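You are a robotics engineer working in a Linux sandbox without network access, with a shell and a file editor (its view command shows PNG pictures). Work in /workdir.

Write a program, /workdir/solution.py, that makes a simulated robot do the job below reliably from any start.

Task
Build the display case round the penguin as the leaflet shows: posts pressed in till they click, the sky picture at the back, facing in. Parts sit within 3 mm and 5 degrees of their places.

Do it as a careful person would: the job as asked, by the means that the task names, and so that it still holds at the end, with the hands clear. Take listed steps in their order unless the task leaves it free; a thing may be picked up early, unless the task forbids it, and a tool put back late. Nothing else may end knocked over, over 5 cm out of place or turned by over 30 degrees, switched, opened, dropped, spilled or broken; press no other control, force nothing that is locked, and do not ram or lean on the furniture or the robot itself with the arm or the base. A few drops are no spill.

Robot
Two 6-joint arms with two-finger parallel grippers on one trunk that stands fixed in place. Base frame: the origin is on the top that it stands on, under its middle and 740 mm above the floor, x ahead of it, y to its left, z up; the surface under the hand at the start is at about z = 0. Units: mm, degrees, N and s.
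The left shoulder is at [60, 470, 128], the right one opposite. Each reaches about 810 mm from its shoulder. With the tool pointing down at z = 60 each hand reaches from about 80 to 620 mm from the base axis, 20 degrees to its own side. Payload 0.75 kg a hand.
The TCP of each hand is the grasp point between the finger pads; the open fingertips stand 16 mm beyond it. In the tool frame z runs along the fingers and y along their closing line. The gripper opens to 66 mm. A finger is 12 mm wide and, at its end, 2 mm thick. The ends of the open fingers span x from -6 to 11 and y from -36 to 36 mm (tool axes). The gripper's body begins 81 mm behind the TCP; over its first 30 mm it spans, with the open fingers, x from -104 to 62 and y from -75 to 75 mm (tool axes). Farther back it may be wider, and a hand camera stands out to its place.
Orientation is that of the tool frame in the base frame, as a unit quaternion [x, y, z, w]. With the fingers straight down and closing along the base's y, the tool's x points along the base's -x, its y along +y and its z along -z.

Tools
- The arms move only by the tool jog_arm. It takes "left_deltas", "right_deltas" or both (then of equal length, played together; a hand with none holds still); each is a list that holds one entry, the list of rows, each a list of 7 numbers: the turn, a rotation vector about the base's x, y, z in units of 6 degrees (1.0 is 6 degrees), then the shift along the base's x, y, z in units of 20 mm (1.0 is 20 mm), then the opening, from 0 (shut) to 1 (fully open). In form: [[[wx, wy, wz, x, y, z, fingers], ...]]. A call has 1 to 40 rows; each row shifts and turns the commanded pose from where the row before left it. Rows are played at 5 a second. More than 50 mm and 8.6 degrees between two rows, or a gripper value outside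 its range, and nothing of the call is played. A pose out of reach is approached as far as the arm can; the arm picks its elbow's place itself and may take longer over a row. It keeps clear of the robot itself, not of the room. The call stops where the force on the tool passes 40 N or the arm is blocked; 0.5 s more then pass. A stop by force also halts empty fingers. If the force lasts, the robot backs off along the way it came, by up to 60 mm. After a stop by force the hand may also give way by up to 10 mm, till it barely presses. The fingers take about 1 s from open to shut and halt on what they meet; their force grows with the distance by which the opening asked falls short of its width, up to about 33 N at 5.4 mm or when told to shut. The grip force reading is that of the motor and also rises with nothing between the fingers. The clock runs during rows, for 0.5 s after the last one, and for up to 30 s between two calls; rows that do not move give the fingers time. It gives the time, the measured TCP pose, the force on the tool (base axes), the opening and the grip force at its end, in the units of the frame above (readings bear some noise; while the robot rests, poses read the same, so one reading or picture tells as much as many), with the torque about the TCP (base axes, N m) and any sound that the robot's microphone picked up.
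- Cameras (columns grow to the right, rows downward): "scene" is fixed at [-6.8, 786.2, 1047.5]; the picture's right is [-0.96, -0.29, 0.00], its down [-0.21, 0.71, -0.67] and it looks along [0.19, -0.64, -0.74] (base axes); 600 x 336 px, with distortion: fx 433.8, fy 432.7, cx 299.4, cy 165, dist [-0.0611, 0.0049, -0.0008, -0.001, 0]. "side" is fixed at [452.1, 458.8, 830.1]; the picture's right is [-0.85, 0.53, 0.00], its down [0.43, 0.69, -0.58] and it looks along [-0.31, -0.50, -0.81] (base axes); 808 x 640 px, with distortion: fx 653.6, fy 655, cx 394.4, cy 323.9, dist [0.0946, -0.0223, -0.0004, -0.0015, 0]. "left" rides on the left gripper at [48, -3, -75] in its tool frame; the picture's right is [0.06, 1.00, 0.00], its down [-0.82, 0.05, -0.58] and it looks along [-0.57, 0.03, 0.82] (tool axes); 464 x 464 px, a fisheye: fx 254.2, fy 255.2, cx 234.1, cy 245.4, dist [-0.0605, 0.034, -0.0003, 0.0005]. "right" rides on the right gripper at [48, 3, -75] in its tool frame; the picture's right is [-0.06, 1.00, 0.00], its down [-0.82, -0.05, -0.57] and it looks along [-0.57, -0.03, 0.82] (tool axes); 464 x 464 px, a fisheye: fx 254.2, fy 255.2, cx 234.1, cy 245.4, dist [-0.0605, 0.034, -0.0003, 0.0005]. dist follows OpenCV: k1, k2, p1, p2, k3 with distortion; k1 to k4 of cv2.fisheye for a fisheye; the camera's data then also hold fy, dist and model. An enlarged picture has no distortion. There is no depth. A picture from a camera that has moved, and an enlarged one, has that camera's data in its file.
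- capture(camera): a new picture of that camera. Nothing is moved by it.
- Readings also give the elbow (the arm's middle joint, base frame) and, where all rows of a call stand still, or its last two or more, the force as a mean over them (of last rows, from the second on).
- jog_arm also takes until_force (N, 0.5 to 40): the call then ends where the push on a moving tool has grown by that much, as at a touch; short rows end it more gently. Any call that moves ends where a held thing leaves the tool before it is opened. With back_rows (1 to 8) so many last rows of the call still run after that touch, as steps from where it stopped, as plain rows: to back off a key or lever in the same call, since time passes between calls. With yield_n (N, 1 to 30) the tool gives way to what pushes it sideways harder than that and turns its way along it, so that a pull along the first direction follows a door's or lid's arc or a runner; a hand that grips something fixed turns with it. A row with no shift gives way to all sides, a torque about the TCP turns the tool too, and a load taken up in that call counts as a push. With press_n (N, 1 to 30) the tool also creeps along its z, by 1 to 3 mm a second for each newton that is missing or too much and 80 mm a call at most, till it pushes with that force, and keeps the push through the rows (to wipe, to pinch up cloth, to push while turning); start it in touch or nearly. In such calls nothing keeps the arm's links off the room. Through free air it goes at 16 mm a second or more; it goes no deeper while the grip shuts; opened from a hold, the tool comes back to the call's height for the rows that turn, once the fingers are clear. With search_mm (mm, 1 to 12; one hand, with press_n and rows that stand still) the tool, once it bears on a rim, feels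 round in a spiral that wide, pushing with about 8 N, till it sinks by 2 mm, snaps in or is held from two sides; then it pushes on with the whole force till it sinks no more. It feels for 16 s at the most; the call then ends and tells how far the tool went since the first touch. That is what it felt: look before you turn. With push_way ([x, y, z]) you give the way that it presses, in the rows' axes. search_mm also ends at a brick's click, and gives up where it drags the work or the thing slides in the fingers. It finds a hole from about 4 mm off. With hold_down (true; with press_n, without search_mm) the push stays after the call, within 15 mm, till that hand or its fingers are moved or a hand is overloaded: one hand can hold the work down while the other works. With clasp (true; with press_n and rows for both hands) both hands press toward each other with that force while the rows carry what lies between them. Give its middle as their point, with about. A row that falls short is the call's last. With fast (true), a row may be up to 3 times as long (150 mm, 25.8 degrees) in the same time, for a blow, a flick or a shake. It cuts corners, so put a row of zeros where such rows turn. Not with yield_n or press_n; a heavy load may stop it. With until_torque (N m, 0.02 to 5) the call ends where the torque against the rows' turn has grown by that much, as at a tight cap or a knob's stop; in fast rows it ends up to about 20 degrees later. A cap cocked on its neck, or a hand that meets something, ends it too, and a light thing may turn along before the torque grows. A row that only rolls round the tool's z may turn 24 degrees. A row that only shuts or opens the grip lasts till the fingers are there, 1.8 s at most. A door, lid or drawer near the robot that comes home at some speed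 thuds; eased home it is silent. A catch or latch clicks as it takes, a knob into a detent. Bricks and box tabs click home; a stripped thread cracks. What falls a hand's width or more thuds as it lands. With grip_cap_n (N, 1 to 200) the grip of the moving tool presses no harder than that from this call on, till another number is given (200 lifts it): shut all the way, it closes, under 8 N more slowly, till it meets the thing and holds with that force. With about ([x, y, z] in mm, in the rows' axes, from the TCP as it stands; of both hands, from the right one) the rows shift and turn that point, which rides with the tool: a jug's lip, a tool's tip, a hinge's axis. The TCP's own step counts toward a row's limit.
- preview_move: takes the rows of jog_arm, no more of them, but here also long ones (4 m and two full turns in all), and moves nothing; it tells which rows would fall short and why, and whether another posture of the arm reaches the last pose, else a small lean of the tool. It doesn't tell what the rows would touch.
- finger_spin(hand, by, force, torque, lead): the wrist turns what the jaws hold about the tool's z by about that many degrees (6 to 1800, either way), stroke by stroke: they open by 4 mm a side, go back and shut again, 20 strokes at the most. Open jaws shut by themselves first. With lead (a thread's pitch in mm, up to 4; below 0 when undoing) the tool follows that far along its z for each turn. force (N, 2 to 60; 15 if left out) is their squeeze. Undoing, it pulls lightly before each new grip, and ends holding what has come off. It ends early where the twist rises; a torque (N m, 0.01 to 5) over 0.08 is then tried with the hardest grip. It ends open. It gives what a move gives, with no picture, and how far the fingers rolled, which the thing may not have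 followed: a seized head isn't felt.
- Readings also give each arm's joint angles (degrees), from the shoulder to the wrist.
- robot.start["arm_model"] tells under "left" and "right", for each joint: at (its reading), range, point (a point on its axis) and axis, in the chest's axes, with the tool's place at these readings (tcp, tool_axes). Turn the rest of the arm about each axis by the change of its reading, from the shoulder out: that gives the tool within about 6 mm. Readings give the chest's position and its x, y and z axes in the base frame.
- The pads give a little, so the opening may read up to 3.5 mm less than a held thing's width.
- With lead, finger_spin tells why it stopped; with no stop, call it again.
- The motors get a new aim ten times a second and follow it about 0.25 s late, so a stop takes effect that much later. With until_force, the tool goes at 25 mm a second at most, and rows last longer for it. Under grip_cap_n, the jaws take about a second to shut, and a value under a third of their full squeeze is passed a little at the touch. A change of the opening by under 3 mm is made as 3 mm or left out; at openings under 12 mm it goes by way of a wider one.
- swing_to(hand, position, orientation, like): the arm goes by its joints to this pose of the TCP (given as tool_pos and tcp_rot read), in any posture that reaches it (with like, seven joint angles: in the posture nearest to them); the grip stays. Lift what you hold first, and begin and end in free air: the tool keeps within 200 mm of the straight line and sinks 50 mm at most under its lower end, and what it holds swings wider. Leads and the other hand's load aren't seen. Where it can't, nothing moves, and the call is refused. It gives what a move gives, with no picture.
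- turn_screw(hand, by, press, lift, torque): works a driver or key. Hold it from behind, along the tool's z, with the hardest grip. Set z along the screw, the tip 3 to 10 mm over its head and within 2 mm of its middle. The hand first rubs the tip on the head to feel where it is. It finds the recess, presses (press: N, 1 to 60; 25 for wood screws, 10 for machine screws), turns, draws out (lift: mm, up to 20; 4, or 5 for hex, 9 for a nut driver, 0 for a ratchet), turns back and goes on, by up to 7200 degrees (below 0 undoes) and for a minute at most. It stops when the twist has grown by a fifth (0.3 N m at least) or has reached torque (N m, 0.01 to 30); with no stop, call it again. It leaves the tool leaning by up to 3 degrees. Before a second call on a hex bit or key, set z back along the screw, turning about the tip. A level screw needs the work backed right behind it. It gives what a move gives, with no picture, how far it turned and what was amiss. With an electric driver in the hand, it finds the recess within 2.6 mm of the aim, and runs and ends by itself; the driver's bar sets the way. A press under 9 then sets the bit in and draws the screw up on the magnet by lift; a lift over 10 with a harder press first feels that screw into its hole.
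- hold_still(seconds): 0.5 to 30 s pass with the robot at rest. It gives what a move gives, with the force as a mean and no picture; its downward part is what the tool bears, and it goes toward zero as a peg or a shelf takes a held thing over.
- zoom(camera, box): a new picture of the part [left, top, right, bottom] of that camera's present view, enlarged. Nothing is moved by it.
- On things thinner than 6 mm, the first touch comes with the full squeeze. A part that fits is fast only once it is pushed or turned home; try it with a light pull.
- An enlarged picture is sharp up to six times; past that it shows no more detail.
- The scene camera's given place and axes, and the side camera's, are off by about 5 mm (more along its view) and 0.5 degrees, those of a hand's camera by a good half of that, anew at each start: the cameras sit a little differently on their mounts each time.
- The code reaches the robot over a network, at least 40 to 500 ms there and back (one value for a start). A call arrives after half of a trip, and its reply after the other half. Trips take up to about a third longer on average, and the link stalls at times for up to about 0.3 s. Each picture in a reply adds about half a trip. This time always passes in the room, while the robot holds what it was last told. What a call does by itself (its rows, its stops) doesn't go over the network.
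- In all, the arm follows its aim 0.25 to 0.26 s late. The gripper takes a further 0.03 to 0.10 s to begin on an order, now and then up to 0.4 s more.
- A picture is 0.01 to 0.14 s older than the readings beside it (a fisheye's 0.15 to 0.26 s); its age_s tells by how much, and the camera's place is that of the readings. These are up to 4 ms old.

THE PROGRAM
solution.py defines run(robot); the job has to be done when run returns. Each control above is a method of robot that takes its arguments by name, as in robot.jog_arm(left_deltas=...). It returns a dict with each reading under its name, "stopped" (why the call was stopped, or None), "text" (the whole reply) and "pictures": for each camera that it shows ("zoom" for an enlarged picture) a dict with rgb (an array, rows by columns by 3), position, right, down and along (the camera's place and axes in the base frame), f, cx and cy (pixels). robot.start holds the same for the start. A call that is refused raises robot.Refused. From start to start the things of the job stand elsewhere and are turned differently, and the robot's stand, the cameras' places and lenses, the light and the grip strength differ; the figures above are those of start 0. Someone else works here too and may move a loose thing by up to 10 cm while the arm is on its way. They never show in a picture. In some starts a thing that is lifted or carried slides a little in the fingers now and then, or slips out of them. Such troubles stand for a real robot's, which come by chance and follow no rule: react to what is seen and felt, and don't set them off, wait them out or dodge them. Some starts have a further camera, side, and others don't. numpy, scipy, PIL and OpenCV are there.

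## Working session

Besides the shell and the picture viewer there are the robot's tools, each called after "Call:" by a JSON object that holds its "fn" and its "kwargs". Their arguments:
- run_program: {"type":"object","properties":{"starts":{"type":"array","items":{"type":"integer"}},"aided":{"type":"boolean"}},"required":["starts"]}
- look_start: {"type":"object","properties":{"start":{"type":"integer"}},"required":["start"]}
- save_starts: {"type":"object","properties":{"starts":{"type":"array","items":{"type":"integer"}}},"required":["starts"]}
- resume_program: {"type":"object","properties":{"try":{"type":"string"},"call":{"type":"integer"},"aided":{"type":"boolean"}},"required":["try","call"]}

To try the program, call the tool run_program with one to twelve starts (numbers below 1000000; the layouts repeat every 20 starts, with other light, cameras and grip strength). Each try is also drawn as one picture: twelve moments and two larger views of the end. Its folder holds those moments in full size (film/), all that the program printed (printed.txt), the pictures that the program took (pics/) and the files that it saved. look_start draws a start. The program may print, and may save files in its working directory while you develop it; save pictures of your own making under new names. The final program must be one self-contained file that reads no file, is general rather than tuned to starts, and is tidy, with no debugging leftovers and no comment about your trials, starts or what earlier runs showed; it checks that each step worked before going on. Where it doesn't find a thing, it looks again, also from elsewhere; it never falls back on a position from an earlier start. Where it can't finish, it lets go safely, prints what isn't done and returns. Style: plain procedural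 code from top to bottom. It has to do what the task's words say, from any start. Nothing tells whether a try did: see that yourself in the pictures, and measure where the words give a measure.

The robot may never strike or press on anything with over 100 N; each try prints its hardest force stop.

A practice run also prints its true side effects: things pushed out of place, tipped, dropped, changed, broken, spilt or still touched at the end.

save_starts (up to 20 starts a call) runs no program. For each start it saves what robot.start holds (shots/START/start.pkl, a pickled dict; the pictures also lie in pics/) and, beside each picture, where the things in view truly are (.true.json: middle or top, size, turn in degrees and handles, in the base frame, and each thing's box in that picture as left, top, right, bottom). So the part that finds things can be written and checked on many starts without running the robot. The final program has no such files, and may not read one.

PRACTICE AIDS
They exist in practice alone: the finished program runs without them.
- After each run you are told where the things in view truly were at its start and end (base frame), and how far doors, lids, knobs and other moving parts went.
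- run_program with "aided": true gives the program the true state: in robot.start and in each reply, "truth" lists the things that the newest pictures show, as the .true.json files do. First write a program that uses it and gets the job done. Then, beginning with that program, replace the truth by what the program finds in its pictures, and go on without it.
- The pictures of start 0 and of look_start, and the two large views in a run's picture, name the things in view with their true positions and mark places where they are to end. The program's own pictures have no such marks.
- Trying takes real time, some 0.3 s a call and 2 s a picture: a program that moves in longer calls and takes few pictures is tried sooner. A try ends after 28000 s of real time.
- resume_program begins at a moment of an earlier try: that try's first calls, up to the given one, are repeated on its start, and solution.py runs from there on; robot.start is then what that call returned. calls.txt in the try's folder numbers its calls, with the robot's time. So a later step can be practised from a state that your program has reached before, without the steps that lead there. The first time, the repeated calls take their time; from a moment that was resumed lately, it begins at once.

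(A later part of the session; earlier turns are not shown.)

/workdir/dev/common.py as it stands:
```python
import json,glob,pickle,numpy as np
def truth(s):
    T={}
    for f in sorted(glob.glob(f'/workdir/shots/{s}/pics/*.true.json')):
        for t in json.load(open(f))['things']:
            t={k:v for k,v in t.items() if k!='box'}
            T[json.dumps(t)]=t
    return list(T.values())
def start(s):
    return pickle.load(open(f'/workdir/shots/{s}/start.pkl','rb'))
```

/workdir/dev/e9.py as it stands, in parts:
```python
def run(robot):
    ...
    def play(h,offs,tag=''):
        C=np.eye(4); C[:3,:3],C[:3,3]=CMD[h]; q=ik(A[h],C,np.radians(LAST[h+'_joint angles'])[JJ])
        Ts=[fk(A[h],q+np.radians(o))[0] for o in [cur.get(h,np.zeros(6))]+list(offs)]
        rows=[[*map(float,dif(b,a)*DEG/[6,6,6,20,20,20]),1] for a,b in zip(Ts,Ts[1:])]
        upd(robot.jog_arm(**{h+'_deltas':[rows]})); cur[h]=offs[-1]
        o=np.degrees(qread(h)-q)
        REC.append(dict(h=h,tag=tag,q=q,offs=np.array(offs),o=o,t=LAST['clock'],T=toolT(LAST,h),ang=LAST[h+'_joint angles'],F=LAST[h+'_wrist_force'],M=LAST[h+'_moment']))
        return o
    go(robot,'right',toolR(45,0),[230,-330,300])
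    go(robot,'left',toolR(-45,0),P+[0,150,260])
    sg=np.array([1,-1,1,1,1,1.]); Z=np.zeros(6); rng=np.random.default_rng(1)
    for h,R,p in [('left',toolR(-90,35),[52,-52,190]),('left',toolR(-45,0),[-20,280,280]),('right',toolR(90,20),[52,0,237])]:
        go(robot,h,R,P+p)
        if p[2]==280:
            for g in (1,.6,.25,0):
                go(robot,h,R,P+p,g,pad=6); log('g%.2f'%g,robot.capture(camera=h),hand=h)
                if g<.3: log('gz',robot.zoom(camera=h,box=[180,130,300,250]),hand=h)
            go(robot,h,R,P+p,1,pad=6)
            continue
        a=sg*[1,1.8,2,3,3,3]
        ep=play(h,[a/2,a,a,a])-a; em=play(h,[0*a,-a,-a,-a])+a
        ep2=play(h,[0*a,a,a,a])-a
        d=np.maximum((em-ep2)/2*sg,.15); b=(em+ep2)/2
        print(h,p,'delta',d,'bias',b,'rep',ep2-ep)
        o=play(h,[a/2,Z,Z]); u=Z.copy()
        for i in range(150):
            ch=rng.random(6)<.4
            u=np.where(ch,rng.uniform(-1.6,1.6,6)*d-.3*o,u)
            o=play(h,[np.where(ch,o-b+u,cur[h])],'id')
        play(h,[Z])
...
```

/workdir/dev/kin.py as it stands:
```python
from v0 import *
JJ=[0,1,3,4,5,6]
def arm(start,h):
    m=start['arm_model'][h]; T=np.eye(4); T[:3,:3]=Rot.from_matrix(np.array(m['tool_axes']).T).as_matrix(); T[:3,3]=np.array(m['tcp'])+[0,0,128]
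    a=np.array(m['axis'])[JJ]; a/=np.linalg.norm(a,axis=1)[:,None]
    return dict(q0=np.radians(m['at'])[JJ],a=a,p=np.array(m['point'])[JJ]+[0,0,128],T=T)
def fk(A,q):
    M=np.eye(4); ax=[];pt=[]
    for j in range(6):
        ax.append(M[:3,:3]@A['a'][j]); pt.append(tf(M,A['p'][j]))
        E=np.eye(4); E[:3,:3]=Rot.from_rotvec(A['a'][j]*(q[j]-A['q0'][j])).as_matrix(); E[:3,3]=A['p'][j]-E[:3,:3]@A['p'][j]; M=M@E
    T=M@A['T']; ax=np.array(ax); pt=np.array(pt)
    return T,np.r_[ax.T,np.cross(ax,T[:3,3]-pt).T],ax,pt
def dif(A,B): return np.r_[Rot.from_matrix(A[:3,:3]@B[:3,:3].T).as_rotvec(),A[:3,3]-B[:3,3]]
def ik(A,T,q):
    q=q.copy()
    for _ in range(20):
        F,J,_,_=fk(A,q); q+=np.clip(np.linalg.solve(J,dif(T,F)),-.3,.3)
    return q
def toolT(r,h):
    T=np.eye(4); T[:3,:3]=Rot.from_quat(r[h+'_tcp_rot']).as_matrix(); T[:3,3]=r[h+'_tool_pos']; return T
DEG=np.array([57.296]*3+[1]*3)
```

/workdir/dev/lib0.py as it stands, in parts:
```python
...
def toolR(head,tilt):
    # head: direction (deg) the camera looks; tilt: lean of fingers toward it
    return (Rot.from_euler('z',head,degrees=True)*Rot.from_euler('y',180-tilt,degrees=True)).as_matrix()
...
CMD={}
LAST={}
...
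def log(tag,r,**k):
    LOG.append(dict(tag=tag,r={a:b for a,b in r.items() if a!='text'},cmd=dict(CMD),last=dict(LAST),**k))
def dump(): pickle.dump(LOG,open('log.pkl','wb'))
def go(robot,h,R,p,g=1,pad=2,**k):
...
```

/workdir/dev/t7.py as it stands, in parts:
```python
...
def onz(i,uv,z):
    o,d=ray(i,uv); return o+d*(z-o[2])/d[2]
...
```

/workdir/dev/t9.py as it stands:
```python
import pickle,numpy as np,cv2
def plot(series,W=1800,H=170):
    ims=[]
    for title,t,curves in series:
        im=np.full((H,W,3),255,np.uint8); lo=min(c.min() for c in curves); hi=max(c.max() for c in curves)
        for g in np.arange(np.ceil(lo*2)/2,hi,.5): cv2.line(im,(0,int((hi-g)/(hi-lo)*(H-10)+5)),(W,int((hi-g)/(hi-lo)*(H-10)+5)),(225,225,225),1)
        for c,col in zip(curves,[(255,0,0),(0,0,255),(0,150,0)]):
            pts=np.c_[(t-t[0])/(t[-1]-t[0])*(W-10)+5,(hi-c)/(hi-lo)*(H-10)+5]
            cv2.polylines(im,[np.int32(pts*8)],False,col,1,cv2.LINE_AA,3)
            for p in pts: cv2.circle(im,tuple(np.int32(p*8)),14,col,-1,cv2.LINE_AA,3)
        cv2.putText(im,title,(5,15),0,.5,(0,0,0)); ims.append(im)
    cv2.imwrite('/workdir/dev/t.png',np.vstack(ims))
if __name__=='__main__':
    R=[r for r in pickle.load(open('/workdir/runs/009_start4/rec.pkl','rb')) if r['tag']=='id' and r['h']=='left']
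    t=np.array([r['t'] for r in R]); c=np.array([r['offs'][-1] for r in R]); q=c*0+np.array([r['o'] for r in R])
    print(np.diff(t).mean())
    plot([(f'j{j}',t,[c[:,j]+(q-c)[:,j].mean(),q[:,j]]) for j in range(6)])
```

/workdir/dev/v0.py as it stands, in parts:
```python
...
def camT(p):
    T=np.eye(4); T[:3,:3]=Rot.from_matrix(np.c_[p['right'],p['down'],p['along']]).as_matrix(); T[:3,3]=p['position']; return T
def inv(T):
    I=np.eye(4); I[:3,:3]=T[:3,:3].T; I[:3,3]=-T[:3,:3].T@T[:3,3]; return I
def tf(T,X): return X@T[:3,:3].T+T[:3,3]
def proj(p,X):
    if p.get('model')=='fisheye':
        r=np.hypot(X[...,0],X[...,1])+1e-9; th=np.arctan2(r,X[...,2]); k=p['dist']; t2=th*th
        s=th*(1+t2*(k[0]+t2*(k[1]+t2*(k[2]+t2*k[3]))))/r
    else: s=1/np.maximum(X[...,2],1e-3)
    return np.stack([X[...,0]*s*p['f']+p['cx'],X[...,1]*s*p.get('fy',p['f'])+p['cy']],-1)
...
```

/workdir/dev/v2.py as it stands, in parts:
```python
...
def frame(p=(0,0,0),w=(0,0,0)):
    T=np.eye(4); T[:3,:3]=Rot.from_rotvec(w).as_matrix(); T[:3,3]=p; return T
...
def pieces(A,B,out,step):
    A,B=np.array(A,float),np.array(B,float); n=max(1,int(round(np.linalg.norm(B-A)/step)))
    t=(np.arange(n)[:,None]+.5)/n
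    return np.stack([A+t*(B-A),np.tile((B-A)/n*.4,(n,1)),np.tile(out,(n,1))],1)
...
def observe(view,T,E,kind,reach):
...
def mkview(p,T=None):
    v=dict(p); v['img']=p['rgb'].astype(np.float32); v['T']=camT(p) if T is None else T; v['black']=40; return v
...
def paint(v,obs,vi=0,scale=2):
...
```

View /workdir/dev/t.png

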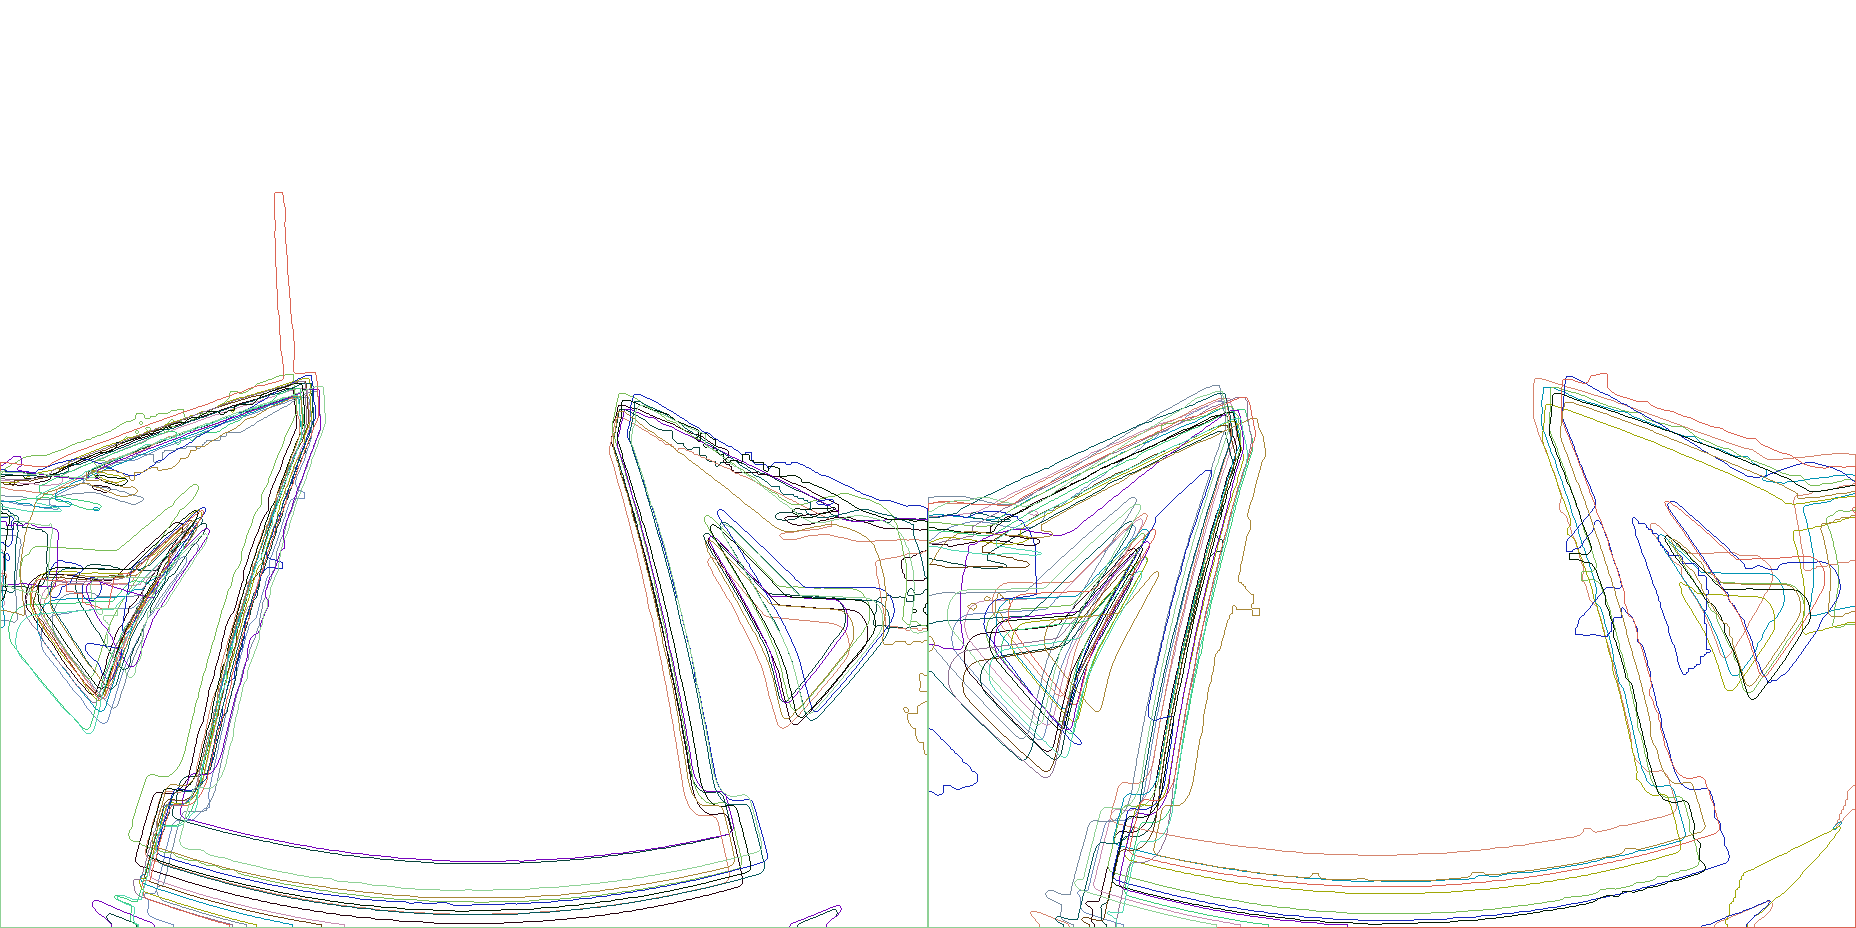

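```bash
cd /workdir/dev; cat > t15.py <<'E'
from v2 import *
from common import start
from scipy.optimize import least_squares
def fingers(w,par):
    A2,B2=par[:3],par[3:6]; E=[]
    for s in (1,-1):
        m=np.array([1,s,1.]); o=np.array([0,s*w/2,0])
        A=np.array([6,par[6],16.]);B=np.array([-6,0,16.]);A0=np.array([6,0,16.])
        E+=[pieces((A+(A2-A)*.1)*m+o,A2*m+o,np.array([.7,0,.7])*m,3),pieces((B+(B2-B)*.05)*m+o,B2*m+o,np.array([0,-1,0])*m,3)]
        if w>10: E+=[pieces(A0*m+o-[1.5,0,0],B*m+o+[1.5,0,0],np.array([0,-1,0])*m,3)]
    return np.concatenate(E)
D=[]
for s in (4,7,15):
    S=start(s); M=inv(toolT(S,'left'))@camT(S['pictures']['left'])
    L=pickle.load(open(f'/workdir/runs/009_start{s}/log.pkl','rb'))
    D.append([(mkview(list(L[i]['r']['pictures'].values())[0],M),L[i]['last']['left_gripper_width']) for i in (0,1,2)])
    for v,w in D[-1]: v['black']=-1
par=np.array([9,16,-10,-10,3,-35,2.]); off=np.zeros((3,3))
for reach in (6,5,4,3,2,1.5,1.5,1):
    obs=[]
    for k,vs in enumerate(D):
        for v,w in vs:
            E=fingers(w,par); o=observe(v,frame(off[k]),E,'dark',reach); ok=~np.isnan(o[2])
            obs.append((k,v,w,(o[5][:,:2]+o[5][:,2:]*o[2][:,None])[ok],o))
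    def res(x):
        r=[]
        for k,v,w,uv,_ in obs:
            E=fingers(w,x[:7]); C=inv(v['T'])@frame(x[7+3*k:10+3*k]); a=proj(v,tf(C,E[:,0])); t=proj(v,tf(C,E[:,0]+E[:,1]*.1))-a; t/=np.linalg.norm(t,axis=1)[:,None]
            j=np.linalg.norm(uv[:,None]-a[None],axis=2).argmin(1); d=uv-a[j]; r.append(d[:,0]*t[j,1]-d[:,1]*t[j,0])
        return np.concatenate(r+[x[7:]*.05,[(x[2]+10)*10,(x[5]+35)*10]])
    s=least_squares(res,np.r_[par,off.ravel()],loss='cauchy',f_scale=reach*.4); par=s.x[:7]; off=s.x[7:].reshape(3,3)
    print(reach,par,off.ravel(),np.median(np.abs(s.fun)))
cv2.imwrite('t.png',np.hstack([paint(o[1],[('dark',o[4],0)])[300:850,150:780] for o in obs[:3]]))
E
python3 t15.py
```

```text
6 [  8.73  14.5  -10.   -25.3    5.54 -35.    -3.11] [ 0.78 -2.32  2.57  2.02 -1.22  1.14  4.13  0.09 -0.29] 0.2840402382040671
5 [  8.49  15.47 -10.   -24.32   5.2  -35.    -3.13] [ 0.68 -2.31  2.65  1.93 -1.22  1.15  4.02  0.11 -0.29] 0.2550533527528721
4 [  8.63  15.09 -10.   -24.26   5.18 -35.    -3.11] [ 0.69 -2.32  2.6   1.92 -1.21  1.11  4.02  0.12 -0.28] 0.22966145366263363
3 [  8.47  15.37 -10.   -24.12   5.11 -35.    -3.23] [ 0.74 -2.31  2.57  1.95 -1.2   1.1   4.06  0.13 -0.23] 0.20597150313818133
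2 [  8.41  15.34 -10.   -24.09   5.07 -35.    -3.38] [ 0.82 -2.31  2.54  2.01 -1.2   1.1   4.11  0.14 -0.2 ] 0.17820327723658885
1.5 [  8.34  15.41 -10.   -24.14   5.07 -35.    -3.44] [ 0.87 -2.3   2.46  2.05 -1.2   1.07  4.15  0.14 -0.22] 0.17260925942580946
1.5 [  8.35  15.37 -10.   -24.15   5.08 -35.    -3.42] [ 0.87 -2.3   2.46  2.05 -1.2   1.07  4.15  0.14 -0.22] 0.1748067564688696
1 [  8.32  15.33 -10.   -24.14   5.07 -35.    -3.43] [ 0.91 -2.3   2.46  2.07 -1.19  1.08  4.17  0.15 -0.19] 0.16360759552754056
```

View /workdir/dev/t.png

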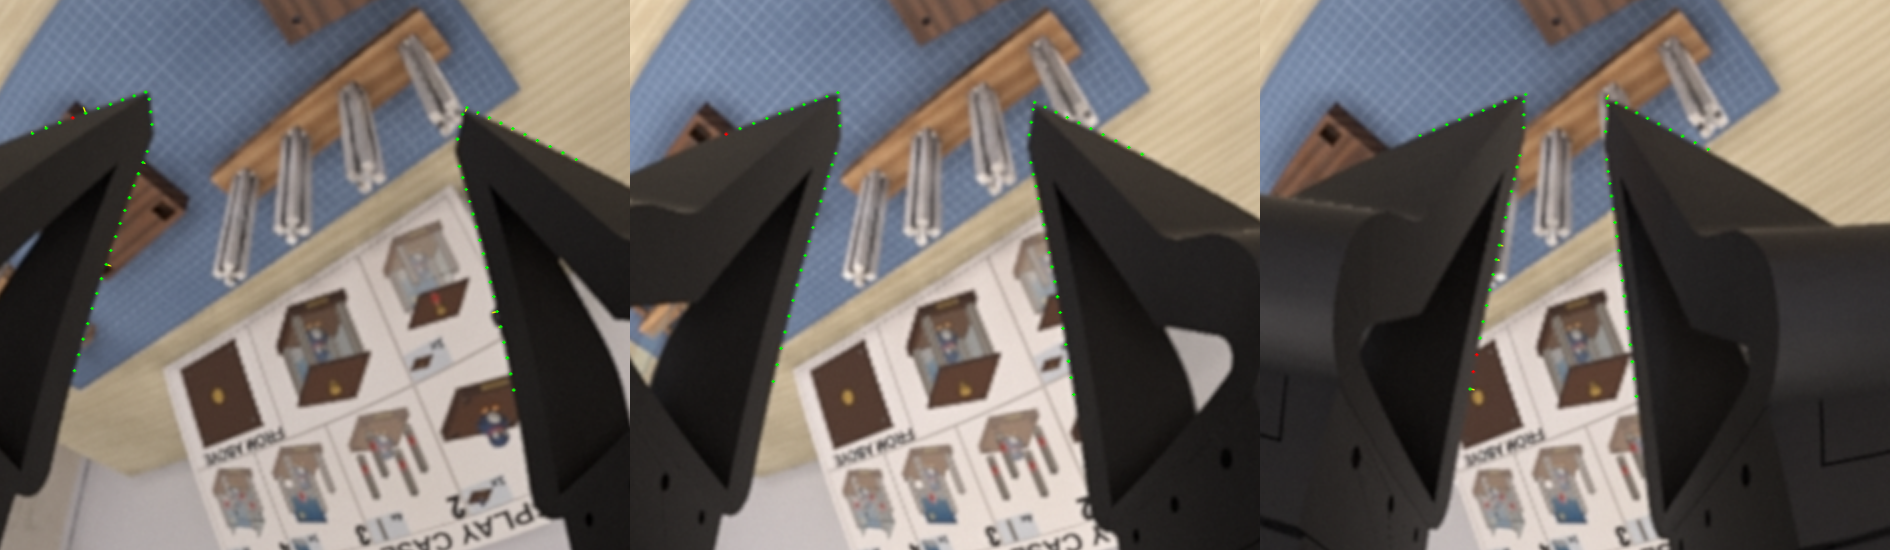

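```bash
cd /workdir/dev; cat > t16.py <<'E'
from kin import *
from t9 import plot
for run,h in (('009_start15','left'),('009_start7','right'),('009_start4','left')):
    R=[r for r in pickle.load(open(f'/workdir/runs/{run}/rec.pkl','rb')) if r['tag']=='id' and r['h']==h]
    c=np.array([r['offs'][-1] for r in R]); q=np.array([r['o'] for r in R]); a=np.array([np.array(r['ang'])[JJ]-np.degrees(r['q']) for r in R]); a=(a+q)/2
    A=arm(pickle.load(open('/workdir/shots/4/start.pkl','rb')),h); J=fk(A,R[0]['q'])[1]
    tau=np.array([J.T@np.r_[r['M'],np.array(r['F'])/1000] for r in R])
    S=[]
    for j in range(6):
        X=np.c_[np.radians(c[:,j]),np.radians(a[:,j]),np.ones(len(c))]; b=np.linalg.lstsq(X,tau[:,j],rcond=None)[0]
        print(j,b,'sd',tau[:,j].std().round(3),(tau[:,j]-X@b).std().round(3))
    print()
plot([(f'j{j}',np.arange(len(c))*1.,[(c-a)[:,j]-(c-a)[:,j].mean(),-(tau[:,j]-tau[:,j].mean())/tau[:,j].std()*(c-a)[:,j].std()]) for j in range(6)])
E
python3 t16.py
```

```text
0 [-65.26  55.61   0.44] sd 0.371 0.357
1 [-45.53  45.11  -0.66] sd 0.748 0.571
2 [-82.28  67.34   0.51] sd 0.969 0.9
3 [-6.28  6.61 -0.16] sd 0.12 0.118
4 [-54.07  46.55  -1.05] sd 0.615 0.588
5 [-0.04  0.18 -0.  ] sd 0.028 0.028

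0 [-28.67  32.86   0.24] sd 0.305 0.299
1 [-18.65   5.89  -0.42] sd 0.537 0.506
2 [-47.45  36.93   0.81] sd 0.99 0.983
3 [-7.46  4.39 -0.14] sd 0.118 0.114
4 [-89.36 102.2   -2.58] sd 0.772 0.664
5 [-1.04  0.87  0.01] sd 0.02 0.02

0 [-33.6   29.09   0.22] sd 0.362 0.357
1 [-38.64  46.32  -0.49] sd 0.656 0.54
2 [-118.13  110.24    0.41] sd 0.904 0.755
3 [-3.73  3.53 -0.09] sd 0.104 0.103
4 [-47.74  43.7   -0.57] sd 0.607 0.589
5 [-1.16  0.87  0.01] sd 0.024 0.024
```

```bash
cd /workdir/dev; cat > t17.py <<'E'
import t7,pickle,numpy as np
from t7 import *
t7.L=pickle.load(open('/workdir/runs/006_start4/log.pkl','rb')); t7.PO=pickle.load(open('poses006.pkl','rb'))
for z in (27,29,31):
    print(z,[onz(27,u,z)[:2].round(1) for u in [(123,213),(360,200),(127,244),(133,288),(353,277)]])
    print(z,[onz(25,u,z)[:2].round(1) for u in [(213,112),(239,112),(258,113),(284,113),(240,373),(284,374)]])
print(onz(25,(215,92),9),onz(25,(215,92),13))
for z in (9,13): print([onz(27,u,z)[:2].round(1) for u in [(158,330),(183,330),(305,325),(331,325)]],[onz(25,u,z)[:2].round(1) for u in [(330,114),(330,163),(330,322),(330,343)]])
E
python3 t17.py
```

```text
27 [array([ -96.8, -260.2]), array([ -96.9, -169.7]), array([ -87.4, -260.3]), array([ -72.9, -260.2]), array([ -73.1, -169.5])]
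27 [array([ -23.2, -258.5]), array([ -30.9, -258.2]), array([ -36.6, -257.8]), array([ -44.4, -257.5]), array([ -19.4, -171.8]), array([ -42.8, -169.9])]
29 [array([ -96.8, -259.8]), array([ -96.8, -170. ]), array([ -87.4, -259.8]), array([ -73. , -259.8]), array([ -73.3, -169.8])]
29 [array([ -23.3, -259.2]), array([ -31. , -258.9]), array([ -36.6, -258.5]), array([ -44.3, -258.2]), array([ -19.7, -173.4]), array([ -42.8, -171.6])]
31 [array([ -96.7, -259.4]), array([ -96.8, -170.3]), array([ -87.4, -259.4]), array([ -73.1, -259.4]), array([ -73.4, -170.2])]
31 [array([ -23.5, -259.8]), array([ -31.1, -259.5]), array([ -36.7, -259.1]), array([ -44.3, -258.8]), array([ -19.9, -175.1]), array([ -42.8, -173.2])]
[ -22.93 -256.82    9.  ] [ -23.28 -258.     13.  ]
[array([ -55. , -254.8]), array([ -54.6, -243. ]), array([ -54.6, -186.4]), array([ -54.1, -174.4])] [array([ -60.4, -250.9]), array([ -61.5, -239.7]), array([ -67.5, -183.4]), array([ -68.7, -172.2])]
[array([ -55.5, -254.1]), array([ -55.1, -242.5]), array([ -55.1, -186.7]), array([ -54.7, -175. ])] [array([ -59.9, -252.2]), array([ -61.1, -241.2]), array([ -66.9, -186.1]), array([ -68. , -175.2])]
```

```bash
cd /workdir/dev; cat > t18.py <<'E'
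from kin import *
from common import start
L=pickle.load(open('/workdir/runs/007_start15/log.pkl','rb')); S=start(15)
M0={h:inv(toolT(S,h))@camT(S['pictures'][h]) for h in ('left','right')}; print(M0['left'][:3,3],M0['right'][:3,3])
for e in L[::2]:
    h=e['hand']
    if h in e['r']['pictures']: print(e['tag'],dif(inv(toolT(e['last'],h))@camT(e['r']['pictures'][h]),M0[h])*DEG)
print(S['arm_model']['left'])
E
python3 t18.py
```

```text
[ 46.34  -2.78 -74.98] [ 49.07   2.99 -76.16]
from0 [ 0.08 -0.1  -0.06  1.74  0.8  -0.25]
from1 [ 0.09 -0.16 -0.01  1.51  0.98 -0.07]
from2 [ 0.01 -0.12 -0.07  1.65  0.79  0.28]
from3 [ 0.03 -0.06 -0.07  1.64  1.   -0.29]
from4 [ 0.08 -0.09  0.01  1.73  1.01  0.04]
from5 [ 0.   -0.02 -0.06  1.55  0.94 -0.  ]
j01 [ 0.09 -0.23 -0.05  1.5   1.02  0.15]
j11 [ 0.07 -0.12 -0.01  1.66  1.33  0.02]
j21 [ 0.06 -0.12 -0.02  1.79  0.98 -0.01]
j31 [ 0.04 -0.14 -0.06  1.72  1.29  0.  ]
j41 [ 0.03 -0.17 -0.04  1.74  0.87 -0.18]
j51 [ 0.07 -0.11 -0.04  1.55  1.01  0.06]
e [ 0.06 -0.15 -0.01  1.78  1.05  0.14]
e3 [ 0.   -0.06  0.02  0.01  0.01  0.25]
e4 [-0.07 -0.06  0.06  0.21 -0.16  0.25]
{'at': [40.7, 7.41, 0.0, 79.98, -0.05, 93.56, 40.43], 'range': [[-175.0, 175.0], [-104.0, 70.0], [0.0, 0.0], [2.0, 178.0], [-175.0, 175.0], [-105.0, 126.0], [-175.0, 175.0]], 'point': [[60.0, 470.0, -48.0], [60.0, 470.0, 0.0], [60.0, 470.0, 0.0], [134.1, 406.3, 289.9], [285.6, 276.0, 299.0], [361.3, 210.8, 303.5], [360.0, 212.0, 198.8]], 'axis': [[0.0, 0.0, -1.0], [0.6521, 0.7581, 0.0], [0.0, 0.0, 0.0], [0.6521, 0.7581, 0.0], [-0.7573, 0.6514, -0.0456], [0.6521, 0.7581, 0.0009], [0.0119, -0.0115, 0.9999]], 'slides': [False, False, False, False, False, False, False], 'tcp': [359.0, 213.1, 103.8], 'tool_axes': [[-0.9999, 0.0039, 0.0112], [0.004, 0.9999, 0.0115], [-0.0111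, 0.0115, -0.9999]]}
```

```bash
cd /workdir; python3 - <<'E'
s=open('dev/e9.py').read()
a=s.index("    for h,R,p in [(")
s=s[:a]+'''    for h,R,p in [('left',toolR(-90,35),[52,-52,190]),('left',toolR(-45,0),[-20,280,280]),('right',toolR(90,20),[52,0,237])]:
        go(robot,h,R,P+p+[0,0,15]); go(robot,h,R,P+p,step=3)
        if p[2]==280: continue
        C=np.eye(4); C[:3,:3],C[:3,3]=CMD[h]; q=ik(A[h],C,np.radians(LAST[h+'_joint angles'])[JJ]); J=fk(A[h],q)[1]
        o=Z.copy(); cart=lambda d:np.degrees(np.linalg.solve(J,np.r_[0,0,0,d]))
        for tag,step,n,m in [('sh',np.array([0,.04,0,0,0,0]),16,1),('sh5',np.array([0,.04,0,0,0,0]),6,5),('z',cart([0,0,-.3]),20,1),('z5',cart([0,0,-.3]),8,5),('x',cart([.2,0,0]),24,1),('-x',cart([-.2,0,0]),24,1),('y',cart([0,.2,0]),24,1),('-y',cart([0,-.2,0]),24,1),('up',cart([0,0,1]),8,5)]:
            for i in range(n):
                play(h,[o+step*(k+1) for k in range(m)],tag); o=o+step*m
        play(h,[o/2,Z])
    pickle.dump(REC,open('rec.pkl','wb'))
'''
open('dev/e10.py','w').write(s)
E
(cat dev/lib0.py dev/v0.py; grep -v '^from v0' dev/kin.py; cat dev/e10.py) > solution.py
```

```text
(no output)
```

Call:
{"fn": "run_program", "kwargs": {"starts": [4,15], "aided": true}}

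```text
start 4: the program ran to its end; ended at 331 s after 318 calls; force stops 0; side effects: none; picture: runs/010_start4/film.png
truly, at the start (base frame, mm): sky pane middle [370.0, -215.0, 68.0], turned -90.0 degrees; clear pane middle [310.0, -215.0, 68.0], turned -90.0 degrees; clear pane middle [250.0, -215.0, 68.0], turned -90.0 degrees; clear pane middle [190.0, -215.0, 68.0], turned -90.0 degrees; case lid middle [247.0, 302.0, 22.0], turned 169.0 degrees; grooved corner post middle [355.0, 290.0, 75.0], turned -90.0 degrees; grooved corner post middle [355.0, 235.0, 75.0], turned -90.0 degrees; grooved corner post middle [355.0, 180.0, 75.0], turned -90.0 degrees; grooved corner post middle [355.0, 125.0, 75.0], turned -90.0 degrees; penguin plinth middle [275.0, 0.0, 54.0], turned -90.0 degrees; blue work board middle [295.0, 0.0, 16.0], turned -90.0 degrees; display case leaflet middle [582.0, 33.0, 133.0], turned -90.0 degrees; clay doughnut middle [240.0, 580.0, 9.0], turned 90.0 degrees
truly, at the end (base frame, mm): sky pane middle [370.0, -215.0, 68.0], turned -90.0 degrees; clear pane middle [310.0, -215.0, 68.0], turned -90.0 degrees; clear pane middle [250.0, -215.0, 68.0], turned -90.0 degrees; clear pane middle [190.0, -215.0, 68.0], turned -90.0 degrees; case lid middle [247.0, 302.0, 22.0], turned 169.0 degrees; grooved corner post middle [355.0, 290.0, 75.0], turned -90.0 degrees; grooved corner post middle [355.0, 235.0, 75.0], turned -90.0 degrees; grooved corner post middle [355.0, 180.0, 75.0], turned -90.0 degrees; grooved corner post middle [355.0, 125.0, 75.0], turned -90.0 degrees; penguin plinth middle [275.0, 0.0, 54.0], turned -90.0 degrees; blue work board middle [295.0, 0.0, 16.0], turned -90.0 degrees; display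 case leaflet middle [582.0, 33.0, 133.0], turned -90.0 degrees; clay doughnut middle [240.0, 580.0, 9.0], turned 90.0 degrees

start 15: the program ran to its end; ended at 302 s after 318 calls; force stops 0; side effects: none; picture: runs/010_start15/film.png
truly, at the start (base frame, mm): sky pane middle [370.0, -215.0, 68.0], turned -90.0 degrees; clear pane middle [310.0, -215.0, 68.0], turned -90.0 degrees; clear pane middle [250.0, -215.0, 68.0], turned -90.0 degrees; clear pane middle [190.0, -215.0, 68.0], turned -90.0 degrees; case lid middle [247.0, 255.0, 22.0], turned -10.0 degrees; grooved corner post middle [355.0, 290.0, 75.0], turned -90.0 degrees; grooved corner post middle [355.0, 235.0, 75.0], turned -90.0 degrees; grooved corner post middle [355.0, 180.0, 75.0], turned -90.0 degrees; grooved corner post middle [355.0, 125.0, 75.0], turned -90.0 degrees; penguin plinth middle [275.0, 0.0, 54.0], turned -90.0 degrees; blue work board middle [295.0, 0.0, 16.0], turned -90.0 degrees; display case leaflet middle [590.0, 2.0, 133.0], turned -89.0 degrees; clay doughnut middle [240.0, 580.0, 9.0], turned 90.0 degrees
truly, at the end (base frame, mm): sky pane middle [370.0, -215.0, 68.0], turned -90.0 degrees; clear pane middle [310.0, -215.0, 68.0], turned -90.0 degrees; clear pane middle [250.0, -215.0, 68.0], turned -90.0 degrees; clear pane middle [190.0, -215.0, 68.0], turned -90.0 degrees; case lid middle [247.0, 255.0, 22.0], turned -10.0 degrees; grooved corner post middle [355.0, 290.0, 75.0], turned -90.0 degrees; grooved corner post middle [355.0, 235.0, 75.0], turned -90.0 degrees; grooved corner post middle [355.0, 180.0, 75.0], turned -90.0 degrees; grooved corner post middle [355.0, 125.0, 75.0], turned -90.0 degrees; penguin plinth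 middle [275.0, 0.0, 54.0], turned -90.0 degrees; blue work board middle [295.0, 0.0, 16.0], turned -90.0 degrees; display case leaflet middle [590.0, 2.0, 133.0], turned -89.0 degrees; clay doughnut middle [240.0, 580.0, 9.0], turned 90.0 degrees
```

```bash
cd /workdir/dev; cat > t19.py <<'E'
from kin import *
from t9 import plot
S=[]
for run,h in (('010_start4','left'),('010_start15','right')):
    R=[r for r in pickle.load(open(f'/workdir/runs/{run}/rec.pkl','rb')) if r['tag'] not in ('','up') and r['h']==h]
    A=arm(pickle.load(open('/workdir/shots/4/start.pkl','rb')),h)
    c=np.array([r['offs'][-1] for r in R]); a=np.array([np.array(r['ang'])[JJ]-np.degrees(r['q']) for r in R])
    C=np.array([fk(A,r['q']+np.radians(r['offs'][-1]))[0][:3,3] for r in R]); X=np.array([r['T'][:3,3] for r in R]); t=np.arange(len(R))*1.
    S+=[(f'{h} {"xyz"[k]}',t,[C[:,k]+(X-C)[:,k].mean(),X[:,k]]) for k in range(2)]+[(f'j{j}',t,[c[:,j]+(a-c)[:,j].mean(),a[:,j]]) for j in (2,3,4)]
plot(S,H=130)
E
python3 t19.py
```

```text
(no output)
```

View /workdir/dev/t.png

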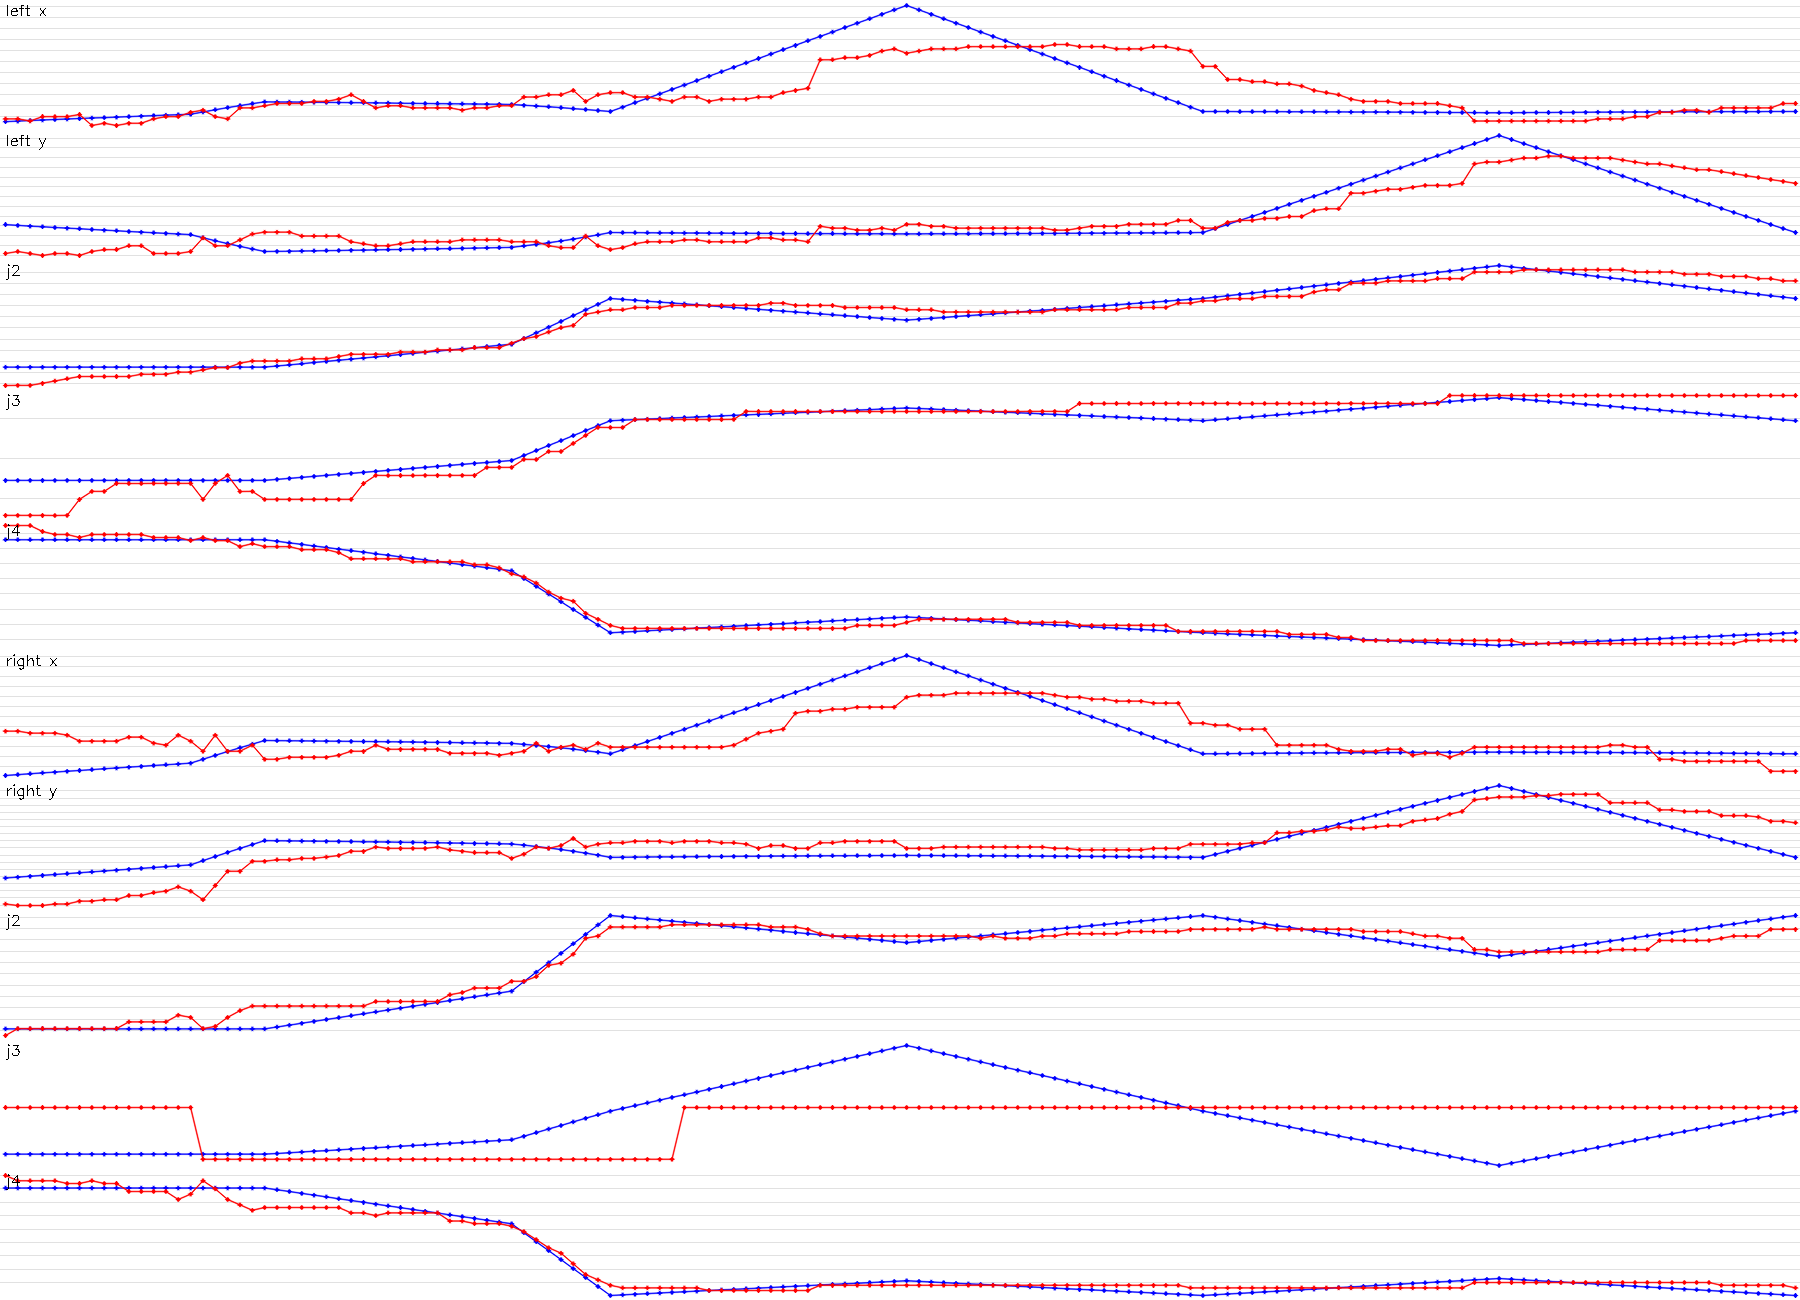

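```bash
cd /workdir/dev; cat > t20.py <<'E'
from kin import *
rows=[]
for runs,h in ((('009_start4','010_start4'),'left'),(('009_start15','010_start15'),'left'),(('009_start4','010_start4'),'right'),(('009_start15','010_start15'),'right')):
    ims=[np.full((300,300,3),255,np.uint8) for j in range(6)]; mid=None
    for run,col in zip(runs,[(200,0,0),(0,0,220)]):
        R=[r for r in pickle.load(open(f'/workdir/runs/{run}/rec.pkl','rb')) if r['h']==h and r['tag']]
        c=np.array([r['offs'][-1] for r in R]); q=np.array([r['o'] for r in R]); a=np.array([np.array(r['ang'])[JJ]-np.degrees(r['q']) for r in R]); a=(a+q)/2
        one=np.array([len(r['offs'])==1 for r in R])[1:]
        u=(c[1:]-a[:-1])[one]; d=np.diff(a,axis=0)[one]
        if mid is None: mid=np.median(u,0); print(mid)
        for j in range(6):
            cv2.line(ims[j],(0,150),(300,150),(180,180,180))
            for g in np.arange(-1.5,1.6,.5): cv2.line(ims[j],(int(150+g*100),0),(int(150+g*100),300),(210,210,210))
            for x,y in zip(u[:,j]-mid[j],d[:,j]): cv2.circle(ims[j],(int(150+x*100),int(150-y*200)),1,col,-1)
    rows.append(np.hstack(ims))
cv2.imwrite('t.png',np.vstack(rows))
E
python3 t20.py
```

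```text
[ 0.35 -0.91  0.17 -1.02 -0.67  0.74]
[ 0.45 -0.9   0.39 -1.2  -1.15  0.85]
[ 0.49 -1.52  1.71 -1.22 -1.9   0.13]
[ 0.48 -1.29  1.44 -1.19 -1.72  0.3 ]
```

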